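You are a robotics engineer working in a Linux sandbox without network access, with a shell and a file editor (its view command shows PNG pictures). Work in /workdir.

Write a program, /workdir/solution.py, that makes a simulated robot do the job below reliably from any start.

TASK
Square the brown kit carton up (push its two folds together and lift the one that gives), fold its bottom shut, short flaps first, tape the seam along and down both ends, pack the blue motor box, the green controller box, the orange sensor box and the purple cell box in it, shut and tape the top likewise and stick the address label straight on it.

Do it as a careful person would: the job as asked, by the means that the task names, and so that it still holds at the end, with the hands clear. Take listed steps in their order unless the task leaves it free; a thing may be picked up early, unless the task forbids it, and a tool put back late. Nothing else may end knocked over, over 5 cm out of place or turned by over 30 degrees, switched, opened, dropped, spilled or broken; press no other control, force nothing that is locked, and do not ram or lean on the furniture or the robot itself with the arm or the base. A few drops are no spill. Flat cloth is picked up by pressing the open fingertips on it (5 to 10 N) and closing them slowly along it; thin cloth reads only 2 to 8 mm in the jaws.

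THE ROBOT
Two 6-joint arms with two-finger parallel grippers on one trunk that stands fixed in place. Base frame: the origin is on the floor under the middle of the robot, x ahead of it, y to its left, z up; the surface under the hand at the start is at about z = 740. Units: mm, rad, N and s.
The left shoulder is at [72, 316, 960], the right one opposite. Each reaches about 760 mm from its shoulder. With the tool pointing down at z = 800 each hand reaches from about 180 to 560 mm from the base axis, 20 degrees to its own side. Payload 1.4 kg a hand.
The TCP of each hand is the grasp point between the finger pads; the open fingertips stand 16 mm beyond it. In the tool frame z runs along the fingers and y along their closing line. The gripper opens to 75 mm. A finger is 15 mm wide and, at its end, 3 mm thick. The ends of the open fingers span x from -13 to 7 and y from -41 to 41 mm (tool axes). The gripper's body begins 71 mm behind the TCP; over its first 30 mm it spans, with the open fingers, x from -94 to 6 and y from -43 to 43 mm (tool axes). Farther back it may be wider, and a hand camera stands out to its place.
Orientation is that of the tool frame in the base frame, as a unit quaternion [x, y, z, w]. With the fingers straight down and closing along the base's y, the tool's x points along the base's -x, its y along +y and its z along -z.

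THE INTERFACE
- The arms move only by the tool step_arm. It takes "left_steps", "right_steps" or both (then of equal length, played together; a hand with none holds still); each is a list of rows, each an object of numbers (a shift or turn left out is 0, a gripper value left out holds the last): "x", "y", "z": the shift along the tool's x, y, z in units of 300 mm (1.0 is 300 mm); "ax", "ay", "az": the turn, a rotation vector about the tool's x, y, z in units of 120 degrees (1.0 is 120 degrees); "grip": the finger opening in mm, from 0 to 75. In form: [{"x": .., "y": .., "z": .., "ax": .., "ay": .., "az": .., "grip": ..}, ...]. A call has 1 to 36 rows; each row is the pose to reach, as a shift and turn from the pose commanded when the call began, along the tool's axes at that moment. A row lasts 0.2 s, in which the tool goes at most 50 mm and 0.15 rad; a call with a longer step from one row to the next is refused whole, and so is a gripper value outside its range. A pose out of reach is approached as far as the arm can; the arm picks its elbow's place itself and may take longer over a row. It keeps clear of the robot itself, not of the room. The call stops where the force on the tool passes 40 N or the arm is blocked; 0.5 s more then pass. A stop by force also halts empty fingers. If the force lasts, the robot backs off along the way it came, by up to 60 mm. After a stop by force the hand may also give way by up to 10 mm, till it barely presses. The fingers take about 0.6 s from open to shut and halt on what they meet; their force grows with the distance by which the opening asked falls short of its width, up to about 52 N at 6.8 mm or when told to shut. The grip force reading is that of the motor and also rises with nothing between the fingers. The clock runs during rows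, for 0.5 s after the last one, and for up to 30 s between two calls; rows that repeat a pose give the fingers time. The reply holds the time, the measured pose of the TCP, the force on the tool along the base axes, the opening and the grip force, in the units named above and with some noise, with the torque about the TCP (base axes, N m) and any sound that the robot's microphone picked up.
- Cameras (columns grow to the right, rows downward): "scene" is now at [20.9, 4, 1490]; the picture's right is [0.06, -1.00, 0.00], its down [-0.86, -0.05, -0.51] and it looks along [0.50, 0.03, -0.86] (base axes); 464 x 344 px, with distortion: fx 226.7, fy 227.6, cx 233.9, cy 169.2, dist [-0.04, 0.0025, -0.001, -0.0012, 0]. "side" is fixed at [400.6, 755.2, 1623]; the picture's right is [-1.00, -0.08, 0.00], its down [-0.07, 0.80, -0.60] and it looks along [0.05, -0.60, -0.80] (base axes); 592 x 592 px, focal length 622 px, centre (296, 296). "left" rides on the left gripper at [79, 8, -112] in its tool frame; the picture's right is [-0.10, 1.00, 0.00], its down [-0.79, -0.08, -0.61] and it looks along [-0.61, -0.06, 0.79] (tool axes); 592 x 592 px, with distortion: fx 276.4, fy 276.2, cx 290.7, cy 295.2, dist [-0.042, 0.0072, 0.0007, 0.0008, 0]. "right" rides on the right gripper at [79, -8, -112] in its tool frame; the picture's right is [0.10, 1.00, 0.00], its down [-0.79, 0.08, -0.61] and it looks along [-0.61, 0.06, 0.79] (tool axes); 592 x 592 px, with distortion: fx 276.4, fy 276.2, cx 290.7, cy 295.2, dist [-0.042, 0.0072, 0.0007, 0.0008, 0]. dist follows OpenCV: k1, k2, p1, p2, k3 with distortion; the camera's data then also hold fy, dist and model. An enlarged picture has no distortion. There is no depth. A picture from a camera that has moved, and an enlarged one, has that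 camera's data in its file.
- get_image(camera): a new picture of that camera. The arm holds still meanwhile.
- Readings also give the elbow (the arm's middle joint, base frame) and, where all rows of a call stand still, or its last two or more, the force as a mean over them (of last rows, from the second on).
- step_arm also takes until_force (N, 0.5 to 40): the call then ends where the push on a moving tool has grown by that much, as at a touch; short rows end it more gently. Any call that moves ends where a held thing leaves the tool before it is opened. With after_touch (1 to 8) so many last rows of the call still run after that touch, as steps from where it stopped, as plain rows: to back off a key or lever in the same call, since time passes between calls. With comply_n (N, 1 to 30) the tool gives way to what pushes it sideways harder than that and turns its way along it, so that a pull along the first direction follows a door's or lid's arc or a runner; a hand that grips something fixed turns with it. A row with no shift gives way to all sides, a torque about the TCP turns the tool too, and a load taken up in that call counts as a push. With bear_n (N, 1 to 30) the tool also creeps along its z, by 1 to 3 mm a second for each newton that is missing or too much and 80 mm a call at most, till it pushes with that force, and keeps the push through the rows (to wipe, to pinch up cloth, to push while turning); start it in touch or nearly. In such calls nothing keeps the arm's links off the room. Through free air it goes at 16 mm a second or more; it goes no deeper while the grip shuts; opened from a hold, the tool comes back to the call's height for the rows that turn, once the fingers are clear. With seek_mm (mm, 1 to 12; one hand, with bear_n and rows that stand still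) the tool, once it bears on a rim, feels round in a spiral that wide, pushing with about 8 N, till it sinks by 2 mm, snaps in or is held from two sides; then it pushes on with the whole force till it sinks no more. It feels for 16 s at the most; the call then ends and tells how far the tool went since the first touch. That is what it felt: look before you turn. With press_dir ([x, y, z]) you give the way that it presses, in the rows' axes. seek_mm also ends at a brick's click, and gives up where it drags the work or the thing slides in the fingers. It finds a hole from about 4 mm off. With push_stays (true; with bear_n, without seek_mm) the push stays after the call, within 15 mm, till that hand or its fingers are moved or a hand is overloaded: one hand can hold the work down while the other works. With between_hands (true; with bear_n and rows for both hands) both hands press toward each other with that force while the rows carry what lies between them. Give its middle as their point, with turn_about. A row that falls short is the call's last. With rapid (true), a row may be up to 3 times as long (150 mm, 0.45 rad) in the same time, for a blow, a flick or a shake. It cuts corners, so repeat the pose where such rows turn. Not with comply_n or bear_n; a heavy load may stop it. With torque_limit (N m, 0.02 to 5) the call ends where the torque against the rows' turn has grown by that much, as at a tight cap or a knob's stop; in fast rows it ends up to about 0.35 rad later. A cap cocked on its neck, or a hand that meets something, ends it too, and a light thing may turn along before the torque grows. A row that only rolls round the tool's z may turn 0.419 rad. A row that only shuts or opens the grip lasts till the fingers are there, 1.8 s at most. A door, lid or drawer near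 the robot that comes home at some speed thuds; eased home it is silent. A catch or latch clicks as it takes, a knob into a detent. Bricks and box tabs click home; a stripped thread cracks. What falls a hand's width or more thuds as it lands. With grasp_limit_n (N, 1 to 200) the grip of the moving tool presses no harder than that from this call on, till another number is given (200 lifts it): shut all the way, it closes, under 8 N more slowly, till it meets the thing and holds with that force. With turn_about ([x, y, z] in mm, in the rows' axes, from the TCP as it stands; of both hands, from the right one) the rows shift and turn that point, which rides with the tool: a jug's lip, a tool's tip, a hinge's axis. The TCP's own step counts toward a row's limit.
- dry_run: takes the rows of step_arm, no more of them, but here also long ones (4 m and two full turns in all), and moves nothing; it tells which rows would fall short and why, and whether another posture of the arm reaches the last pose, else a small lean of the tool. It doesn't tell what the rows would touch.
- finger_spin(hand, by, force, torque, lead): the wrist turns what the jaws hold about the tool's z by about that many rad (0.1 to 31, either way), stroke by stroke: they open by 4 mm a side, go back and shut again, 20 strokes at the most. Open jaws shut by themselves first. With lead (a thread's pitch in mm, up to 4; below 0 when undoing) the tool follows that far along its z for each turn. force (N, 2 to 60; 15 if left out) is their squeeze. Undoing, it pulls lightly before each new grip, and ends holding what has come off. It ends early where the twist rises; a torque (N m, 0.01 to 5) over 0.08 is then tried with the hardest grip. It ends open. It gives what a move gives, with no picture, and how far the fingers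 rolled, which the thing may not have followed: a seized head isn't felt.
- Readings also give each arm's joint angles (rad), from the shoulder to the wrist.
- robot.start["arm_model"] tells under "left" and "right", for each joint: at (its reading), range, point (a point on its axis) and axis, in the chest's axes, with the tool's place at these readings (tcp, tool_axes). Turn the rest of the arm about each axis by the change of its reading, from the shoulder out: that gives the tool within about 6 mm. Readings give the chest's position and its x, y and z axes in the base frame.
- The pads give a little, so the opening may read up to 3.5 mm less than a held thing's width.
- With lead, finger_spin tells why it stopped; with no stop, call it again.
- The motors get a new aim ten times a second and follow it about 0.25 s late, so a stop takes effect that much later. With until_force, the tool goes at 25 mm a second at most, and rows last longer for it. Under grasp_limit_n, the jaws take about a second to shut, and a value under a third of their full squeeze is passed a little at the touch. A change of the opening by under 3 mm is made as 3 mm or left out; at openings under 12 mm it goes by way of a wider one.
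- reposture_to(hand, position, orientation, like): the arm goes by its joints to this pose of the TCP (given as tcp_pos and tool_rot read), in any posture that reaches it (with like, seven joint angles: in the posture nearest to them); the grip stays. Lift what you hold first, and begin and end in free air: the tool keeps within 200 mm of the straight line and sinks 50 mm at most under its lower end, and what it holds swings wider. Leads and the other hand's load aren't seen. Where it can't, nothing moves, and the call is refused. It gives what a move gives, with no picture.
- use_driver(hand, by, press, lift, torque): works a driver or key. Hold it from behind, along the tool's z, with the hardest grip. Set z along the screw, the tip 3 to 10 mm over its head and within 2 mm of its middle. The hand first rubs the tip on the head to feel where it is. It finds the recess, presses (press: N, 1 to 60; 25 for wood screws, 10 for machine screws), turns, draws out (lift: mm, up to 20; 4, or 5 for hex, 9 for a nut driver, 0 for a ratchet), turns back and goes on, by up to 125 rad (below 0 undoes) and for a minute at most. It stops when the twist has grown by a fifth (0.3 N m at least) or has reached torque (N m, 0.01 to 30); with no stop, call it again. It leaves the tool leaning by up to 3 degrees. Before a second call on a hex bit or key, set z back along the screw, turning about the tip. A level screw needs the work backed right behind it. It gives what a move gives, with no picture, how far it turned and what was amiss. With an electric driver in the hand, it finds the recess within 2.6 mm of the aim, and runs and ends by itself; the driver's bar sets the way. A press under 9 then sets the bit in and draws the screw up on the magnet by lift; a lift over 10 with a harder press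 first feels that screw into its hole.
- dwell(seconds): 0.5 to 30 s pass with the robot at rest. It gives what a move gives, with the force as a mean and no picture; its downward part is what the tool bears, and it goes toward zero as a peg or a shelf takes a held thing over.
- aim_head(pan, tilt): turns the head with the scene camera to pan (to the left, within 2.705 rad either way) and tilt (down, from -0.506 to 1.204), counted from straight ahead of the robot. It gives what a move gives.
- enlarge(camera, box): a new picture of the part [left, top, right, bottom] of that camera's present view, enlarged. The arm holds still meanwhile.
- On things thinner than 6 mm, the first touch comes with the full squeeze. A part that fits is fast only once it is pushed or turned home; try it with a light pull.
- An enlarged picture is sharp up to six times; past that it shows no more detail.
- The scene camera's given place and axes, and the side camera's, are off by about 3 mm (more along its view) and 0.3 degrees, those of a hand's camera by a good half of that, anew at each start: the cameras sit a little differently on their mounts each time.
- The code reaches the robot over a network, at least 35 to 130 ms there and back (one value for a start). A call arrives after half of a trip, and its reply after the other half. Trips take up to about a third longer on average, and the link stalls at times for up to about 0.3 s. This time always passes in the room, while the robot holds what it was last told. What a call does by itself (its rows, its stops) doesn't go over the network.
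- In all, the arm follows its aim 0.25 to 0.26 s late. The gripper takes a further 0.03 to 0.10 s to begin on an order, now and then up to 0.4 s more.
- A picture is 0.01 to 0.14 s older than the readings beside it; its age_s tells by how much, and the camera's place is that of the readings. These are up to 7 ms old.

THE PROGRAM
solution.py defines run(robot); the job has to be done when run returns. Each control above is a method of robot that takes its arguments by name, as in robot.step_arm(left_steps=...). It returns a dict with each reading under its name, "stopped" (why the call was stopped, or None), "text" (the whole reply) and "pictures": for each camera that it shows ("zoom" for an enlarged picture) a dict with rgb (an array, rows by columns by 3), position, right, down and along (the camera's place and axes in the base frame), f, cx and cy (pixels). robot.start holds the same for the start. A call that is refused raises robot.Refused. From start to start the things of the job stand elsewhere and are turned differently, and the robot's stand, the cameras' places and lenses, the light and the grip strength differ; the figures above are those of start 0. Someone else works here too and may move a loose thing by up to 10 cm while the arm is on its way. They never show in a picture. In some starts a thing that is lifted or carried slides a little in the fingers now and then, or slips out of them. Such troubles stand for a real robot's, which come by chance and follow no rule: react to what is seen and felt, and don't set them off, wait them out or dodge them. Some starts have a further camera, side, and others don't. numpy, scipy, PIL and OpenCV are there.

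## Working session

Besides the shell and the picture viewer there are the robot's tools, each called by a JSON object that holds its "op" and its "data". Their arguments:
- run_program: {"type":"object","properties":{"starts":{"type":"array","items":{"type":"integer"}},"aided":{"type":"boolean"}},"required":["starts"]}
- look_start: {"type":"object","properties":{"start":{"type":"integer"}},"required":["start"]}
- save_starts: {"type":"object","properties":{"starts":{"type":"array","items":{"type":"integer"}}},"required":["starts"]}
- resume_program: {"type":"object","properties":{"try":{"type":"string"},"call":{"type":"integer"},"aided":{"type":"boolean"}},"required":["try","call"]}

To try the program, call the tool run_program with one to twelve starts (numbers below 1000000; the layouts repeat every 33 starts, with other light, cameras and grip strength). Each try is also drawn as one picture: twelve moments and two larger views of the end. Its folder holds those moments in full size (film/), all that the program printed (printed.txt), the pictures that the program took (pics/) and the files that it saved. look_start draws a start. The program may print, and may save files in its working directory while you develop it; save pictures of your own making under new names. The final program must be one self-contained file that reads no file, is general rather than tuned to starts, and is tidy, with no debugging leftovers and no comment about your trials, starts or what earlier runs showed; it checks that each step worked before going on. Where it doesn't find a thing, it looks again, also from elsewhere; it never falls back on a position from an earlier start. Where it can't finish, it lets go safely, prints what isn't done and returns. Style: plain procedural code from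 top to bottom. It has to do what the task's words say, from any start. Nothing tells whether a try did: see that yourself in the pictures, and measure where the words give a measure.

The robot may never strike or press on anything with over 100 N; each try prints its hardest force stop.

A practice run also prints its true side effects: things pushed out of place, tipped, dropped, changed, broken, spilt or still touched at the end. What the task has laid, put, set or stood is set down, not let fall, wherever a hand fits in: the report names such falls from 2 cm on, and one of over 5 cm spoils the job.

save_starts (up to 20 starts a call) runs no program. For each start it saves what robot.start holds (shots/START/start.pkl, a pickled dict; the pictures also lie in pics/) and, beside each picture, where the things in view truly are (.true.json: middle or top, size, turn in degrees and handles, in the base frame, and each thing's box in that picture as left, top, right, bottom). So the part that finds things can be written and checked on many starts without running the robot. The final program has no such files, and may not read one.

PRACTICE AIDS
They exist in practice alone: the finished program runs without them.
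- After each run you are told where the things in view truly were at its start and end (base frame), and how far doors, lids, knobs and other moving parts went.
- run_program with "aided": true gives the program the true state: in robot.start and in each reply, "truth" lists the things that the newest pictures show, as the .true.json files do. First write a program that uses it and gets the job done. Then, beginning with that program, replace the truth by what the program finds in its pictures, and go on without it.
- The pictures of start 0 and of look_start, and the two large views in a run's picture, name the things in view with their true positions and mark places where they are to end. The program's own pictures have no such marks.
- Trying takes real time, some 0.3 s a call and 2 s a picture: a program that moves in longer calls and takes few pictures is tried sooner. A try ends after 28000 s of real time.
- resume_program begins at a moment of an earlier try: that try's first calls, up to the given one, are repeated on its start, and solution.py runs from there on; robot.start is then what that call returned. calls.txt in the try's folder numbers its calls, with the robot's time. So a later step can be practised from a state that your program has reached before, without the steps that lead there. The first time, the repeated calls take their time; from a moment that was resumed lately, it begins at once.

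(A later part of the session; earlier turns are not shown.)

```bash
cd /workdir; cat src/base.py src/clear.py
```

```text
import itertools
import math
import numpy as np
import cv2
from scipy.spatial.transform import Rotation

HANDS = ("left", "right")
SIDE = {"left": 1.0, "right": -1.0}
TABLE = 740.0
X, Y, Z = np.eye(3)
S = {}


class Trouble(Exception):
    """A step that cannot be finished."""


# ---------------------------------------------------------------- geometry

def vec(*a):
    return np.array(a, float)


def unit(v):
    v = np.asarray(v, float)
    return v / np.linalg.norm(v)


def spin(w):
    """The rotation by a rotation vector in rad."""
    return cv2.Rodrigues(np.asarray(w, float))[0]


def rot(axis, deg):
    return spin(unit(axis) * math.radians(deg))


def rotvec(R):
    return Rotation.from_matrix(R).as_rotvec()


def pose(p, R=np.eye(3)):
    T = np.eye(4)
    T[:3, :3] = R
    T[:3, 3] = p
    return T


def inv(T):
    return pose(-T[:3, :3].T @ T[:3, 3], T[:3, :3].T)


def at(T, p):
    return np.asarray(p, float) @ T[:3, :3].T + T[:3, 3]


def nudge(x):
    """A small change of pose from three shifts in mm and three turns in degrees."""
    return pose(x[:3], spin(np.radians(x[3:6])))


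def shifted(T, d):
    return pose(T[:3, 3] + np.asarray(d, float), T[:3, :3])


def turned(T, point, axis, deg):
    R = rot(axis, deg)
    return pose(point + R @ (T[:3, 3] - point), R @ T[:3, :3])


def tool_axes(z, x):
    """Tool orientation with the fingers along z and the hand camera toward x."""
    z = unit(z)
    y = unit(np.cross(z, x))
    return np.column_stack([np.cross(y, z), y, z])


def blend(A, B, t):
    w = rotvec(A[:3, :3].T @ B[:3, :3])
    return pose(A[:3, 3] + t * (B[:3, 3] - A[:3, 3]), A[:3, :3] @ spin(w * t))


def gap(A, B):
    return np.linalg.norm(A[:3, 3] - B[:3, 3]), np.linalg.norm(rotvec(A[:3, :3].T @ B[:3, :3]))


# ---------------------------------------------------------------- kinematics

LOW = vec(-2.583, -1.536, 0.035, -1.536, 0.035, -2.059)
HIGH = vec(3.019, 2.059, 3.054, 1.536, 3.107, 2.059)
WRIST = vec(-44.0, 0.0, -166.3)
UPPER, FORE, FORE_BEND, NECK = 264.0, math.hypot(60, 245), math.atan2(60, 245), 74.0
TIP = vec(-3.0, 0.0, 16.0)
STIFF = vec(80, 80, 80, 10, 11, 10)
FLEX = np.radians([0.06, 0.06, 0.06, 0.5, 0.5, 0.5])
WIND_UP, WIND_UP_PER_N = 34.0, 5.0
STAND = [(pose([-30, 0, 1100]), vec(32, 32, 400), 32), (pose([0, 0, 870]), vec(150, 420, 20)), (pose([140, 0, 858]), vec(25, 420, 27))]


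def chain(hand, q):
    """Points and axes of the six joints, and the tool pose, for joint angles q."""
    s = SIDE[hand]
    points = np.array([[60, 0, 919], [80, 0, 960], [80, 0, 1224], [20, 0, 1469], [20, 0, 1543], [20, 0, 1543.0]])
    points[:, 1] = 300 * s
    axes = np.array([-s * Z, Y, Y, Y, -s * X, Y])
    T = pose([64, 133.7 * s, 1543], np.column_stack([X, s * Z, -s * Y]))
    for i in range(5, -1, -1):
        R = spin(axes[i] * q[i])
        points[i + 1:] = (points[i + 1:] - points[i]) @ R.T + points[i]
        axes[i + 1:] = axes[i + 1:] @ R.T
        T = pose(R @ (T[:3, 3] - points[i]) + points[i], R @ T[:3, :3])
    return points, axes, T


def joints_for(hand, T):
    """Joint angles for a tool pose and their least distance from a limit in rad (below 0: out of reach)."""
    s = SIDE[hand]
    w = at(T, WRIST) - vec(60, 300 * s, 960)
    swing = math.atan2(w[1], w[0])
    c, n = math.cos(swing), math.sin(swing)
    R = np.array([[c, n, 0], [-n, c, 0], [0, 0, 1]]) @ T[:3, :3]
    z = R[:, 2]
    q5 = math.acos(max(-1, min(1, -s * z[1])))
    pitch = math.atan2(z[0], z[2])
    if pitch < -1.0:
        pitch += 2 * math.pi
    out = math.hypot(w[0], w[1]) - 20 - NECK * math.sin(pitch)
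    up = w[2] - NECK * math.cos(pitch)
    d = math.hypot(out, up)
    bend = math.acos(max(-1, min(1, (d * d - UPPER ** 2 - FORE ** 2) / (2 * UPPER * FORE))))
    q2 = math.atan2(out, up) - math.atan2(FORE * math.sin(bend), UPPER + FORE * math.cos(bend))
    q3 = bend + FORE_BEND
    ref = vec(math.cos(pitch), 0, -math.sin(pitch))
    q6 = math.atan2(-s * np.cross(ref, R[:, 0]) @ z, ref @ R[:, 0])
    q = vec(-s * swing, q2, q3, pitch - q2 - q3, q5, q6)
    margin = min((q - LOW).min(), (HIGH - q).min(), (UPPER + FORE - d) / 150)
    return q, margin


def weight_torque(hand, q):
    """What the arm's own weight does to each joint, in N m."""
    points, axes, T = chain(hand, q)
    centres = np.vstack([points[1], (points[1:4] + points[2:5]) / 2, points[4], at(T, [-27, 0, -101])])
    weights = vec(0, 13.7, 9.8, 4.4, 3.9, 7.2)
    total = np.cumsum(weights[::-1])[::-1]
    levers = np.cumsum((centres * weights[:, None])[::-1], 0)[::-1] - total[:, None] * points
    return (axes[:, 1] * levers[:, 0] - axes[:, 0] * levers[:, 1]) / 1000


def true_pose(hand, q, error=None):
    """Where the tool truly is at motor angles q; error holds the joints' zero errors and the arm's base error."""
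    error = S["error"][hand] if error is None else error
    base = pose([60, 300 * SIDE[hand], 920])
    T = chain(hand, q + np.radians(error[:6]) + FLEX * weight_torque(hand, q))[2]
    return base @ nudge(error[6:12]) @ inv(base) @ T


def motor_joints(hand, T):
    """Motor angles that put the tool truly at T, and their least distance from a limit."""
    error = S["error"][hand]
    base = pose([60, 300 * SIDE[hand], 920])
    q, margin = joints_for(hand, base @ inv(nudge(error[6:12])) @ inv(base) @ T)
    q = q - np.radians(error[:6]) - FLEX * weight_torque(hand, q)
    straight = 1 - math.cos(max(0.0, q[2] - FORE_BEND) / 2)
    return q, min(margin, (q - LOW).min(), (HIGH - q).min(), straight * 3.4)


def reach_margin(hand, poses):
    return min(motor_joints(hand, T)[1] for T in poses)


def tip_pose(point, R, tip=TIP):
    return pose(np.asarray(point, float) - R @ tip, R)


def give(hand, q, push, point):
    """How far each joint has to be wound up for the tool to exert push (N) at one of its points."""
    points, axes, T = chain(hand, q)
    return (axes * np.cross(at(T, point) - points, np.asarray(push, float))).sum(1) / 1000 * (1 / STIFF + FLEX)


def pressing(hand, T, push, point=TIP, most=175.0):
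    """The pose to command so that the soft arm rests at T while it exerts push (N) at a point of the tool,
    or as much of it as the arm allows without taking itself for blocked."""
    q = motor_joints(hand, T)[0]
    wound = give(hand, q, push, point)
    aim = true_pose(hand, q + wound)
    far = np.linalg.norm(aim[:3, 3] - T[:3, 3]) + 1e-6
    share = min(most / far, WIND_UP / max(WIND_UP, far - WIND_UP_PER_N * np.linalg.norm(push)))
    return aim if share >= 1 else true_pose(hand, q + wound * share)


def command_for(hand, T):
    """The pose to send for the tool to come to T, making up for the weight of what the hand holds."""
    q, margin = motor_joints(hand, T)
    if margin < -0.08:
        raise Trouble(f"the {hand} hand can't reach {T[:3, 3].round()}")
    if margin < 0: print('beyond reach',hand,T[:3,3],np.degrees(q))
    if hand in S["load"]:
        weight, point = S["load"][hand]
        q = q + give(hand, q, weight * Z, point)
    return chain(hand, np.clip(q, np.maximum(LOW + 0.005, (-9, -9, FORE_BEND + 0.15, -9, -9, -9)), HIGH - 0.005))[2]


# ---------------------------------------------------------------- moving

def begin(robot):
    S["robot"] = robot
    S["reply"] = robot.start
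    S["error"] = {h: np.zeros(12) for h in HANDS}
    S["load"], S["held"], S["taken at"], S["places"], S["flaps"] = {}, {}, {}, {}, {}
    S["heard"], S["stopped"] = "", set()
    S["things"] = {"table": [(pose([600, 0, TABLE - 50]), vec(450, 900, 50))], "stand": STAND}
    S["sent"] = {h: read_pose(h) for h in HANDS}
    S["aim"] = {h: where(h) for h in HANDS}


def read_pose(hand):
    r = S["reply"]
    return pose(r[hand + "_tcp_pos"], Rotation.from_quat(r[hand + "_tool_rot"]).as_matrix())


def under_load(hand, q):
    """Motor angles q with the give of the links under what the hand is pressing on."""
    return q - FLEX * STIFF * (joints_for(hand, S["sent"][hand])[0] - q)


def where(hand):
    return true_pose(hand, under_load(hand, joints_for(hand, read_pose(hand))[0]))


def force(hand):
    return np.array(S["reply"][hand + "_wrist_force"], float)


def width(hand):
    return S["reply"][hand + "_width"]


def call(name, **args):
    r = getattr(S["robot"], name)(**args)
    if "left_tcp_pos" in r:
        S["reply"] = r
    S["heard"] += "".join(line for line in r["text"].split("\n") if line.startswith("heard"))
    return r


def row_for(start, T, grip):
    D = inv(start) @ T
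    row = dict(zip(("x", "y", "z"), map(float, D[:3, 3] / 300)))
    row.update(zip(("ax", "ay", "az"), map(float, rotvec(D[:3, :3]) / math.radians(120))))
    if grip is not None:
        row["grip"] = float(grip)
    return row


def move(paths, speed=200.0, turn=0.68, grips=None, hold=0, **options):
    """Takes the hands through their lists of poses together; tells why it stopped early, or None."""
    paths = {h: ([p] if isinstance(p, np.ndarray) and p.ndim == 2 else list(p)) for h, p in paths.items()}
    grips = grips or {}
    for h in grips:
        paths.setdefault(h, [S["aim"][h]])
    last = {h: S["aim"][h] for h in paths}
    aims = []
    for k in range(max(len(p) for p in paths.values())):
        goal = {h: p[min(k, len(p) - 1)] for h, p in paths.items()}
        gaps = [gap(last[h], goal[h]) for h in paths]
        n = max(1, math.ceil(max(max(d / speed, a / turn) for d, a in gaps) / 0.2 - 1e-6))
        aims += [{h: blend(last[h], goal[h], (i + 1) / n) for h in paths} for i in range(n)]
        last = goal
    aims += [last] * hold
    rapid = speed > 225 or turn > 0.7
    if rapid:
        options["rapid"] = True
    rows, row_aims, last = [], [], S["sent"]
    for aim in aims:
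        row = {h: command_for(h, T) for h, T in aim.items()}
        n = 1 + int(max(max(d / 48, a / 0.145) for d, a in (gap(last[h], row[h]) for h in row)) / (3 if rapid else 1))
        rows += [{h: blend(last[h], row[h], (i + 1) / n) for h in row} for i in range(n)]
        row_aims += [aim] * n
        last = row
    first = 0
    while first < len(rows):
        end = first + 1
        while end < min(len(rows), first + 36) and all(gap(S["sent"][h], T)[1] < 2.0 for h, T in rows[end].items()):
            end += 1
        steps = {h + "_steps": [row_for(S["sent"][h], row[h], grips.get(h)) for row in rows[first:end]] for h in paths}
        reply = call("step_arm", **steps, **options)
        if reply["stopped"] or "as far as the arm can" in reply["text"]:
            S["stopped"] = set(HANDS)
            for h in paths:
                S["sent"][h] = read_pose(h)
                S["aim"][h] = where(h)
            return reply["stopped"] or "out of reach"
        S["sent"].update(rows[end - 1])
        S["aim"].update(row_aims[end - 1])
        first = end
    return None


def start_afresh(hand):
    """After a stop the commanded pose is known only roughly; an absolute move on the spot makes it known again."""
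    r, T = S["reply"], read_pose(hand)
    try:
        call("reposture_to", hand=hand, position=r[hand + "_tcp_pos"], orientation=r[hand + "_tool_rot"], like=r[hand + "_joint angles"])
    except S["robot"].Refused:
        return
    S["sent"][hand] = T
    S["aim"][hand] = where(hand)
    S["stopped"].discard(hand)


def settle(goals, within=1.5, tries=2):
    """Makes up for the joints' friction till the fingertips are at their goals."""
    for _ in range(tries):
        off = {h: at(T, TIP) - at(where(h), TIP) for h, T in goals.items()}
        paths = {h: shifted(S["aim"][h], d * min(1.0, 8 / np.linalg.norm(d))) for h, d in off.items() if np.linalg.norm(d) > within}
        if not paths:
            return
        move(paths)


# ---------------------------------------------------------------- keeping clear

def hand_balls(opening):
    """Balls (x, y, z, radius in the tool frame) that mark out a hand."""
    balls = []
    for z, back, thick in ((16, -10, 3), (0, -22, 6), (-17, -40, 12), (-32, -60, 20), (-43, -96, 27), (-66, -96, 27)):
        balls += [(x, s * (opening / 2 + thick), z, 0) for s in (-1, 1) for x in np.linspace(back, 6, 1 + math.ceil((6 - back) / 26))]
    balls += [(x, y, -74, 10) for x in (-85, -57, -30, -3) for y in (-34, 0, 34)]
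    balls += [(-44, 0, z, 31) for z in (-105, -135, -165, -185)]
    return np.array(balls + [(10, 0, -118, 8), (40, 0, -118, 8), (79, 0, -117, 23)], float)


def arm_balls(hand, T, opening):
    """Balls in the base frame that mark out an arm with its tool at T."""
    points, axes, _ = chain(hand, joints_for(hand, T)[0])
    links = [np.column_stack([np.linspace(points[i], points[i + 1], n), np.full(n, r)]) for i, n, r in ((1, 7, 45), (2, 7, 42), (3, 3, 36))]
    wrist_motor = [*(points[4] + 58 * SIDE[hand] * axes[4]), 31]
    own = np.vstack([hand_balls(opening), S["held"].get(hand, np.zeros((0, 4)))])
    return np.vstack([np.column_stack([at(T, own[:, :3]), own[:, 3]]), *links, wrist_motor])


def distance(balls, blocks):
    """The least distance from balls to blocks (pose, half size, and the radius of their upright edges)."""
    least = 1000.0
    for T, half, *radius in blocks:
        r = radius[0] if radius else 0.0
        d = np.abs((balls[:, :3] - T[:3, 3]) @ T[:3, :3]) - half + (r, r, 0)
        d = np.column_stack([np.linalg.norm(np.maximum(d[:, :2], 0), axis=1) + np.minimum(d[:, :2].max(1), 0) - r, d[:, 2]])
        least = min(least, (np.linalg.norm(np.maximum(d, 0), axis=1) + np.minimum(d.max(1), 0) - balls[:, 3]).min())
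    return least


def between(a, b):
    return (np.linalg.norm(a[:, None, :3] - b[None, :, :3], axis=2) - a[:, 3:] - b[:, 3]).min()


def blocks_but(names):
    return [block for name, blocks in S["things"].items() if name not in names for block in blocks]


def holding(hand, T, balls, weight=0.0, centre=(0, 0, 0)):
    """Notes that a hand carries a thing, which lies at T in the tool's frame."""
    S["held"][hand] = np.column_stack([at(T, balls[:, :3]), balls[:, 3]])
    S["load"][hand] = weight, at(T, centre)
    S["taken at"][hand] = where(hand)


def room(hand, poses, opening=None, but=()):
    """How near an arm comes to the things on the table, but for some, at these poses."""
    opening = width(hand) if opening is None else opening
    return distance(np.vstack([arm_balls(hand, T, opening) for T in poses]), blocks_but(but))


def route(hand, B, opening):
    """Poses on a way by the joints to B, with the arm raised as far as the things in between need."""
    a, b = motor_joints(hand, S["aim"][hand])[0], motor_joints(hand, B)[0]
    enough = min(25, room(hand, [S["aim"][hand]], opening), room(hand, [B], opening)) - 3
    best = -1000, [B]
    for lifts in sorted(itertools.product((0, 0.15, 0.3, 0.5), repeat=2), key=sum):
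        raised = [np.clip(q + lift * vec(0, -0.7, -0.6, 0.5, 0, 0), np.minimum(q, LOW + 0.15), np.maximum(q, HIGH - 0.15))
                  for q, lift in zip((a, b), lifts)]
        stops = [a, *raised, b]
        path = [true_pose(hand, p + (q - p) * t) for p, q in zip(stops, stops[1:])
                for t in np.linspace(0, 1, 1 + math.ceil(np.abs(q - p).max() / 0.11))[1:]][:-1] + [B]
        if reach_margin(hand, path) >= 0:
            best = max(best, (room(hand, path, opening), path), key=lambda c: c[0])
            if best[0] >= enough:
                break
    if best[0] < enough: print('tight route',hand,best[0],enough)
    return best[1]


def travel(goals, grips=None, **options):
    """A quick move through free air; where the arms would meet on the way, one goes after the other."""
    for h in S["stopped"] & set(goals):
        start_afresh(h)
    opening = {h: max(width(h), (grips or {}).get(h, 0)) for h in HANDS}
    paths = {h: route(h, T, opening[h]) for h, T in goals.items()}
    plans = [[paths]]
    if len(paths) == 2:
        plans += [[{h: paths[h]} for h in order] for order in (HANDS, HANDS[::-1])]

    def apart(plan):
        now, least = dict(S["aim"]), 30.0
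        for part in plan:
            for k in range(max(map(len, part.values()))):
                now.update({h: p[min(k, len(p) - 1)] for h, p in part.items()})
                least = min(least, between(*(arm_balls(h, now[h], opening[h]) for h in HANDS)))
        return least

    for part in max(plans, key=apart):
        stop = move(part, speed=380, turn=1.2, grips=grips, **options)
        if stop:
            return stop
```

```bash
cd /workdir; cat src/tape.py src/flaps.py
```

```text
# ---------------------------------------------------------------- the tape gun

GUN_HOLD = pose([-196, 33.5, -4], tool_axes(vec(0.2, 0, -0.98), X))
GUN_BALLS = np.array([[0, 0, z, 14] for z in (-13, 13)] + [[x, 33.5, 0, 18] for x in (-235, -260, -285)] + [[-32, 14, 0, 28]]
                     + [[-107 + 28 * math.cos(a), 58.5 + 28 * math.sin(a), z, 27] for a in range(6) for z in (-5, 5)], float)
ROLLER, HANDLE = 12.0, 22.0


def gun_ease(ways, hold, but="easel"):
    """How much room the gun, and the hand that holds it so, have at some poses."""
    balls = np.vstack([np.column_stack([at(G, GUN_BALLS[:, :3]), GUN_BALLS[:, 3]]) for G in ways])
    but = ("gun", "table", but)
    return min(distance(balls, blocks_but(but)), ease_of({"right": [G @ hold for G in ways]}, 40, but))


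def carry_hold(ways):
    """A hold from above, the other way round than for taping, that the arm can keep through these poses of the gun."""
    holds = [pose([back, 33.5, -4], rot(Y, -lean) @ tool_axes(-Z, -X)) for back, lean in ((-202, 20), (-199, 30), (-208, 10))]
    return easiest(holds, lambda hold: gun_ease(ways, hold), 8)


def gun_way(A, B):
    """Poses of the gun on a low way from one place to another, round the feeder."""
    A, B = (G @ pose(ROLL) for G in (A, B))
    ways = []
    for t, turn, ahead in itertools.product((0.5, 0.2, 0.8), (0.5, 0.2, 0.8), (0, -30, -60)):
        middle = pose(blend(A, B, t)[:3, 3] + ahead * X, blend(A, B, turn)[:3, :3])
        ways.append([shifted(blend(P, Q, k), 24 * Z) @ pose(-ROLL) for P, Q in ((A, middle), (middle, B)) for k in (0, 0.33, 0.67, 1)])
    return easiest(ways, lambda way: carry_hold(way)[0], 8)


def gun_rest():
    """A place for the gun well out of the carton's way, and turned so that the hand can take it the way it tapes."""
    y, z = S["places"]["label"][1, 3], S["places"]["gun"][2, 3]
    places = [pose([S["edge"] + ahead, y + aside, z], rot(Z, yaw)) @ pose(-ROLL)
              for aside in range(-40, 201, 30) for ahead in (60, 45, 80, 110) for yaw in (72, 60, 84, 48)]

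    def ease(G):
        return min(gun_ease([G, shifted(G, 60 * Z)], GUN_HOLD), carry_hold([G])[0])

    roomy = list(itertools.islice((G for G in places if ease(G) > 10), 10)) or [easiest(places, ease)[1]]
    return easiest(roomy, lambda G: gun_way(S["places"]["gun"], G)[0], 6)[1]


def take_gun(hold):
    """Grips the gun's handle; gives the tool's pose in the gun's frame, or None if the gun has been moved or was missed."""
    travel({"right": shifted(S["places"]["gun"] @ hold, 60 * Z)}, grips={"right": 50}, hold=1)
    if look_closely("right", "gun") > 18:
        return None
    T = S["places"]["gun"] @ hold
    move({"right": [shifted(T, 35 * Z), T]}, speed=100)
    settle({"right": T}); show('at gun',['right'])
    if where("right")[2, 3] < T[2, 3] + 8:
        move({}, grips={"right": 0}, grasp_limit_n=200); show('gripped',['right'])
    if not has_gun():
        move({}, grips={"right": 50})
        move({"right": shifted(T, 60 * Z)})
        return None
    S.setdefault("home", S["places"]["gun"])
    hold = inv(S["places"]["gun"]) @ where("right")
    hold[1, 3] = GUN_HOLD[1, 3]
    del S["things"]["gun"]
    holding("right", inv(hold), GUN_BALLS, 4.4, (-112, 42, -3))
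    return hold


def has_gun():
    return abs(width("right") - HANDLE) < 4


def lay_gun(G, hold):
    """Lowers the gun onto the table and lets go of it."""
    if has_gun():
        move({"right": shifted(G @ hold, 1 * Z)}, speed=70)
        settle({"right": G @ hold}, 2.5, 1); show('laid',['right'])
    S["load"], S["held"] = {}, {}
    move({}, grips={"right": 50})
    move({"right": shifted(G @ hold, 60 * Z)})
    it_is("gun", G)


def bring_gun(place):
    """Carries the gun, just clear of the top, to the place that a function gives."""
    for _ in range(6):
        goal = place()
        score, way = gun_way(S["places"]["gun"], goal); print('gun to',table_numbers(goal),score)
        hold = take_gun(carry_hold(way)[1])
        if hold is None:
            continue
        move({"right": [G @ hold for G in way]}, speed=130)
        lay_gun(goal, hold)
        if look_closely("right", "gun") < 18:
            return
    raise Trouble("I can't move the tape gun")


def gun_home():
    """Where the gun was taken from, or as near to that as other things now allow."""
    shifts = sorted(itertools.product(range(-24, 25, 12), repeat=2), key=np.linalg.norm)
    return easiest([shifted(S["home"], (a, b, 0)) for a, b in shifts], lambda G: carry_hold([G])[0], 8)[1]


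def core_in_hand(hold):
    """The pose of the roll's red core in the tool's frame as the hand's camera shows it, or None; it can slide only between the jaws' faces."""
    pic, core = picture("right"), pose(ROLL + 27.5 * Z, rot(X, 90))
    red = hued(pic, 1, 10, 0.1)
    red -= 0.3 * (1 - np.abs(red)) * np.clip(colours(pic)[2] / 60 - 1, 0, 1)
    parts = [(at(inv(core), corners), red) for corners in (CORNERS * (64.5, 10, 15.5) + (-234.5, 33.5, 0), disc(ROLL, 36.5, [27.5]))]
    T, pixels = match(pic, [where("right") @ inv(hold) @ core @ pose(0 * Z, rot(Z, turn)) for turn in (0, -8, 8)], parts, 3)
    print('in hand', table_numbers(inv(core) @ hold @ inv(where("right")) @ T), share_of(red, pixels))
    return inv(where("right")) @ T if share_of(red, pixels) > 0.3 else None


def hold_now(hold, first):
    """The hold on the gun, allowing for how far it has slid since it was first seen in the hand, and whether that is little."""
    now = core_in_hand(hold)
    if first is None or now is None:
        return hold, has_gun()
    along, across, _ = (inv(first) @ now)[:3, 3]
    far, turn = math.hypot(along, across), rotvec(first[:3, :3].T @ now[:3, :3])[2]
    slid = pose([along, across, 0], spin(turn * Z * (far > 18 and abs(turn) > 0.12))) if far > 4 else np.eye(4)
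    return hold @ first @ inv(first @ slid), has_gun() and abs(along) < 12 and abs(across) < 5


# ---------------------------------------------------------------- taping

END = HALF[0] + ROLLER
LEGS = {"bottom up": -58.0, "upright": -49.0}


def gun_on(o, u, w, along, up, lean):
    """The gun's pose with its roller so far toward the robot from the seam's middle and so high, and its handle leaning back."""
    x = -(rot(w, -lean) @ Z)
    return pose(o - along * u + (2 + up) * Z, np.column_stack([x, np.cross(-w, x), -w]))


def sealing_ease(stance, x):
    (o, u, w), down = mouth(stance, x), LEGS[stance]
    stops = ((-END - 28, -45, 3, 0), (-END, down, 3, 6), (-END, 20, 7, 0), (END + 14, 14, 47, 0), (END, down, 47, -6), (END + 40, -30, 38, 0))
    ways = [gun_on(o, u, w, *stop[:3]) for stop in stops]
    pressed = [pressing("right", G @ GUN_HOLD, -stop[3] * u + 4 * Z, inv(GUN_HOLD)[:3, 3]) for G, stop in zip(ways, stops)]
    return min(long_flaps_ease(stance, x), gun_ease(ways, GUN_HOLD, "carton"), 120 * reach_margin("right", pressed))


def tape_seam(taken, first):
    """Rolls tape up the far end, along the seam and down the near end, and cuts it, while the left fingers hold the carton down.
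    Tells whether the tape was heard to unroll at the far end; if not, none is laid."""
    (o, u, w), down = mouth(*S["carton"]), LEGS[S["carton"][0]]
    axes, trim, finger, hold = np.column_stack([-u, -w, Z]), np.zeros(3), where("left"), hold_now(taken, first)[0]

    def roll(stops, free=(), within=6.0, speed=70):
        """Goes by stops (along, up, lean, push along, push up), and makes up for what the roller lags on the free axes.
        Gives where the roller has come to."""
        for _ in range(3):
            tools = [gun_on(o, u, w, *s[:3]) @ hold for s in stops]
            stopped = move({"right": [pressing("right", T, axes @ (trim + (s[3], 0, s[4])), inv(hold)[:3, 3]) for T, s in zip(tools, stops)],
                            "left": [pressing("left", finger, 0.8 * s[3] * u - 20 * Z, EDGE, 126) for s in stops]}, speed=speed, turn=0.5)
            if not has_gun():
                raise Trouble("the tape gun has slipped out of the hand")
            stops = stops[-1:]
            if stopped:
                print('STOPPED',stopped)
                for hand in HANDS:
                    start_afresh(hand)
                continue
            G=where('right')@inv(hold); print(f"[{DEV['n']}] {np.array(stops[0])} at {(G[:3,3]-o-2*Z)@axes} lean {math.degrees(math.atan2(G[:3,0]@u,-G[2,0])):.0f} roll {math.degrees(math.asin(G[2,2])):.0f} trim {trim} F {force('right')@axes} L {(at(where('left'),EDGE)-o-2*Z)@axes} apart {between(*(arm_balls(h,where(h),width(h)) for h in HANDS)):.0f}",[l for l in S['reply']['text'].split('\n') if 'hear' in l])
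            if not free:
                break
            lag, need = shortfall("right", tools[-1], inv(hold)[:3, 3], axes[:, free].T)
            trim[list(free)] = np.clip(trim[list(free)] + 0.7 * need, -2.5, 2.5)
            if np.abs(lag).max() < within:
                break
        return ((where("right") @ inv(hold))[:3, 3] - o - 2 * Z) @ axes

    for press in (6, 7, 8):
        S["heard"] = ""
        roll([(-END - 28, -45, 3, 0, 0), (-END - 14, down, 3, 0, 0)], (1, 2), speed=120)
        roll([(-END, down, 3, 0, 0), (-END, down, 3, press, 0)])
        wall = roll([(-END, -18, 3, press, 0.8)], (1, 2), 10)[0]
        if "rip" in S["heard"]:
            break
    else:
        roll([(-END - 30, -20, 3, 0, 0)], speed=120)
        return False
    o -= max(0, wall + END - 3) * u
    for inward in (26, 45):
        roll([(-END, -8, 4, 2, 0.8), (-END + 3, 20, 7, 0.8, 0.8), (-END + inward, 20, 10, 0.8, 0)], (0, 1, 2), 9)
        trim[2] = 0
        if roll([(-END + inward, ROLLER, 10, 0.8, -8)], (0, 1), 10)[2] > -5:
            break
        trim[:] = 0
    roll([(-30, ROLLER, 10, 0.8, -8)], (0, 1), 10); film('mid',o,400)
    hold, trim[0] = hold_now(taken, first)[0], min(0, trim[0])
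    finger = finger_across(o, u, w, -48, 0, along=10)
    move({"left": [where("left"), shifted(where("left"), 18 * Z), shifted(finger, 18 * Z), finger]}, speed=120)
    finger = where("left")
    roll([(-30, ROLLER, 10, 0.8, -8)])
    roll([(50, ROLLER, 15, 0.8, -8), (END - 37, ROLLER, 30, 0.8, -7)], (0, 1), 10)
    roll([(END - 24, ROLLER, 35, 0.5, -2), (END - 14, ROLLER + 6, 40, 0.5, 0), (END + 14, ROLLER + 2, 47, 0.5, 0), (END + 14, -22, 47, 0, -0.5)], (0, 1, 2), 8)
    trim[0] = 0
    roll([(END, -22, 47, 0, 0), (END, -22, 47, -6, 0)])
    roll([(END, down, 47, -6, -0.8)], (1, 2), 10); film('down',o-END*u,400)
    S["heard"] = ""
    for lean in (41, 37, 33, 28):
        roll([(END, down, lean, -5, 0)])
        if "snap" in S["heard"]:
            break
    trim[:] = 0
    roll([(END + 4, down, 38, 0, 0), (END + 40, -30, 38, 0, 0), (END + 40, 45, 28, 0, 0)], speed=120); film('off',o,400)
    return True


def return_gun(hold):
    """Takes the gun back to where it lay."""
    rest = S["places"]["gun"]
    if has_gun():
        travel({"right": shifted(rest @ hold, 70 * Z)})
    lay_gun(rest, hold)


def lift_gun(goal):
    """Takes the gun up and to a pose, anew if it slides in the jaws on the way; gives the hold on it and how it was first seen in the hand."""
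    for _ in range(8):
        if gun_ease([S["places"]["gun"], shifted(S["places"]["gun"], 60 * Z)], GUN_HOLD) < -5:
            bring_gun(gun_rest)
        taken = take_gun(GUN_HOLD)
        if taken is None:
            continue
        first = core_in_hand(taken)
        move({"right": shifted(S["places"]["gun"] @ taken, 70 * Z)}, speed=100)
        hold, firm = hold_now(taken, first)
        if firm:
            travel({"right": goal @ hold}, hold=2)
            hold, firm = hold_now(taken, first)
        if firm:
            return taken, first
        return_gun(hold)
        look_closely("right", "gun")
    raise Trouble("I can't take the tape gun")


def seal(end):
    """Folds the long flaps and tapes them down. Tells whether they stay down with the tape over both ends."""
    stance = S["carton"][0]
    for _ in range(4):
        bring_carton(lambda x: sealing_ease(stance, x), (430, 415, 445, 400, 460), (-22, -28, -15))
        travel(pushing(on_long_flaps(*mouth(*S["carton"]), -28), 0, 40), grips={"left": 0, "right": 70})
        if carton_stayed():
            break
    if not fold_long_flaps(end):
        return False
    mark('long%d' % end)
    o, u, w = mouth(*S["carton"])
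    taken, first = lift_gun(shifted(gun_on(o, u, w, -END - 30, -20, 3), -60 * w))
    caught = tape_seam(taken, first)
    back_off(["left"])
    travel({"left": PARK["left"]})
    return_gun(hold_now(taken, first)[0])
    find_carton(folds=[folded(LONG_FLAPS, end, 45)])
    return caught and S["flaps"]["front", end] == 90


def shut(end):
    """Folds an end shut, short flaps first, and tapes it. Short flaps that stand in the long ones' way are folded again for longer."""
    for seconds in (10, 16, 24, 30, 30):
        if S["flaps"].get(("front", end), 0) < 30:
            if not fold_short_flaps(end, seconds):
                continue
            mark('short%d' % end)
        if seal(end):
            return
    raise Trouble("the flaps don't stay shut")


# ---------------------------------------------------------------- folding flaps

def on_flap(hinge, inward, angle, R, radius=None):
    """A fingertip on the outside of a flap that is folded in by an angle: the tool's pose, and the ways into and along the flap."""
    a = math.radians(angle)
    along, into = math.cos(a) * Z + math.sin(a) * inward, math.cos(a) * inward - math.sin(a) * Z
    radius = radius or np.interp(angle, (-45, 0, 35, 60, 90), (75, 57, 62, 60, 54))
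    return tip_pose(hinge + radius * along - np.interp(angle, (110, 165), (4, 11)) * into, R), np.array([into, along])


def on_short_flaps(o, u, w, angle):
    return {h: on_flap(o - SIDE[h] * (LONG + CARD) / 2 * u - CARD * Z + 12 * w, SIDE[h] * u, angle,
                       from_side(h, u, np.interp(angle, (110, 165), (30, 11)), 12)) for h in HANDS}


def on_long_flaps(o, u, w, angle):
    R = {"left": rot(Z, 25) @ from_side("left", -w, 55, 0), "right": from_side("right", -w, 50, 0)}
    return {h: on_flap(o - 10 * u + SIDE[h] * (SHORT + CARD) / 2 * w, -SIDE[h] * w, angle, R[h]) for h in HANDS}


def pushing(step, push=0.0, up=0.0):
    return {h: pressing(h, shifted(T, up * Z), push * ways[0]) for h, (T, ways) in step.items()}


def shortfall(hand, T, tip, ways):
    """How far a point of the tool lags behind its place along some ways, in mm and as the pushes in N that would make up for it."""
    lag = ways @ (at(T, tip) - at(where(hand), tip))
    softness = np.array([ways @ (at(pressing(hand, T, way, tip), tip) - at(T, tip)) for way in ways])
    return lag, np.linalg.solve(softness.T, lag)


def fold(step, angles, push, trim=None):
    """Both hands fold their flaps in, equally hard and as hard as the creases turn out to need; gives that push, or None if they stick.
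    With a trim the fingertips are aimed so much farther up their flaps, and a flap counts as stuck once one of them slides down it."""
    slip = dict.fromkeys(HANDS, 0.5)
    for angle in angles:
        share = min(1.0, angle / 15)
        for _ in range(4):
            if move({h: pressing(h, shifted(T, (trim[h] if trim else 0) * ways[1]), vec(share * push, share * slip[h]) @ ways)
                     for h, (T, ways) in step(angle).items()}, speed=110):
                return None
            lags = {h: shortfall(h, T, TIP, ways) for h, (T, ways) in step(angle).items()}
            if DEV.get('film')==2: snap('s','side',vec(420,0,900),420)
            tell('%d %.1f '%(angle,push)+str({h[0]:(lags[h][0].round().tolist(),round(float(slip[h]),1)) for h in HANDS}))
            if angle < 19:
                break
            if push == 13 and sum(lag[0] for lag, _ in lags.values()) > 22:
                return None
            if trim and angle < 60 and max(lag[1] for lag, _ in lags.values()) > 11:
                return None
            push = float(np.clip(push + 0.4 * sum(need[0] for _, need in lags.values()), 3, 13))
            slip = {h: np.clip(slip[h] + 0.6 * lags[h][1][1], -2, 3) for h in HANDS}
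            if max(lag.max() for lag, _ in lags.values()) < (8 if angle < 80 else 12):
                break
    return push


def short_flaps_ease(stance, x):
    steps = [(on_short_flaps(*mouth(stance, x), angle), *how) for angle, *how in ((-35, 0, 50), (-35, 0, 0), (20, 7, 0), (86, 7, 0), (150, 6, 0), (60, 0, 70))]
    return ease_of(by_hand([pushing(step, 0, up) for step, _, up in steps]), 40, pressed=by_hand([pushing(*step) for step in steps]))


def fold_short_flaps(end, seconds):
    """Folds both short flaps well past level and holds them there, so that they spring back to level. Tells whether they went in."""
    stance = S["carton"][0]
    bring_carton(lambda x: short_flaps_ease(stance, x), (410, 390, 430, 370, 450), (-90, -80, -100, -110))
    frame = mouth(*S["carton"])

    def step(angle):
        return on_short_flaps(*frame, angle)

    travel(pushing(step(-35), 0, 50), grips={h: 40 for h in HANDS})
    if not carton_stayed():
        return False
    together([pushing(step(-35)), pushing(step(-12))], speed=100)
    push = fold(step, (6, 20, 35, 50), 5.5)
    if push:
        together([pushing(step(42)), pushing(step(20))], speed=110)
        move({}, grips={h: 0 for h in HANDS})
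        push = fold(step, (50, 68, 86, 105, 125), push)
    if push:
        together([pushing(step(angle), push) for angle in (138, 150)], speed=110); film('deep')
        call("dwell", seconds=seconds)
        together([pushing(step(138)), pushing(step(120)), pushing(step(95)), pushing(step(60), 0, 20), pushing(step(60), 0, 70)], speed=120)
        S["flaps"].update(folded(SHORT_FLAPS, end, 92))
    else:
        back_off()
    find_carton(folds=[] if push else [folded(SHORT_FLAPS, end, 45)]); film('short')
    return bool(push)


def finger_across(o, u, w, beyond, push, up=0.0, along=-45.0):
    """The left fingers lying nearly flat over the left long flap, their tips so far beyond the seam."""
    T = tip_pose(o + along * u - beyond * w + (2 + up) * Z, rot(Z, 25) @ from_side("left", -w, 70, 0), EDGE)
    return pressing("left", T, -push * Z, EDGE, 126)


def long_flaps_ease(stance, x):
    frame = mouth(stance, x)
    steps = [(on_long_flaps(*frame, angle), *how) for angle, *how in ((-28, 0, 40), (-28, 0, 0), (18, 10, 0), (90, 10, 0))]
    keys, pressed = by_hand([pushing(step, 0, up) for step, _, up in steps]), by_hand([pushing(*step) for step in steps])
    keys["left"].append(finger_across(*frame, -48, 0, 0, 10))
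    pressed["left"] += [finger_across(*frame, 20, 20), finger_across(*frame, -48, 20, 0, 10)]
    return ease_of(keys, 70, pressed=pressed)


def level_fingers(step):
    """Loads the long flaps a little, anew till both fingertips have the same leverage on them, as the carton is pushed over otherwise.
    Gives the trim for that, or None if a hand is stopped."""
    trim = {"left": 0.0, "right": -4.0}
    for first in (-28, 6, 6):
        together([{h: shifted(T, trim[h] * ways[1]) for h, (T, ways) in step(angle).items()} for angle in (first, -10)], speed=100)
        if not fold(step, (6, 18), 7.4, trim):
            return None
        high = {h: -shortfall(h, T, TIP, ways)[0][1] for h, (T, ways) in step(18).items()}
        if abs(high["left"] - high["right"]) < 3.5:
            break
        trim = {h: np.clip(trim[h] + 2 - high[h], -16, 12) for h in HANDS}; print('trim', trim)
    return trim


def fold_long_flaps(end):
    """Folds both long flaps down; the left fingers end across the seam and hold them there. Tells whether that worked."""
    o, u, w = mouth(*S["carton"])

    def step(angle):
        return on_long_flaps(o, u, w, angle)

    trim = level_fingers(step)
    push = trim and fold(step, (30,), 6.9, trim)
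    if push:
        S["flaps"].update(folded(LONG_FLAPS, end, 45))
        push = fold(step, (43, 58, 74, 90), push, trim)
    aside = on_flap(o + 40 * u - (SHORT + CARD) / 2 * w, w, 90, step(90)["right"][0][:3, :3], 50)[0]
    held = (push and not move({"left": finger_across(o, u, w, -28, push + 4), "right": pressing("right", aside, -(push + 2) * Z)}, speed=80)
            and not move({"left": [finger_across(o, u, w, -14, push - 1, 9), finger_across(o, u, w, 20, min(4, push - 3), 16), finger_across(o, u, w, 20, min(20, 2 * push + 4))]}, speed=80))
    tip = at(where("left"), EDGE) - o; show('both'); print('tip',tip@u,tip@w,tip[2])
    if not held or tip @ w > -7 or tip[2] > 12:
        back_off()
        find_carton(folds=[folded(LONG_FLAPS, end, angle) for angle in (0, 20, 45)])
        return False
    T = where("right")
    move({"right": [T, shifted(T, 25 * Z - 25 * w), shifted(T, 70 * Z - 110 * w)]}, speed=150)
    S["flaps"].update(folded(WALLS, end, 90))
    carton_is(*S["carton"])
    return True
```

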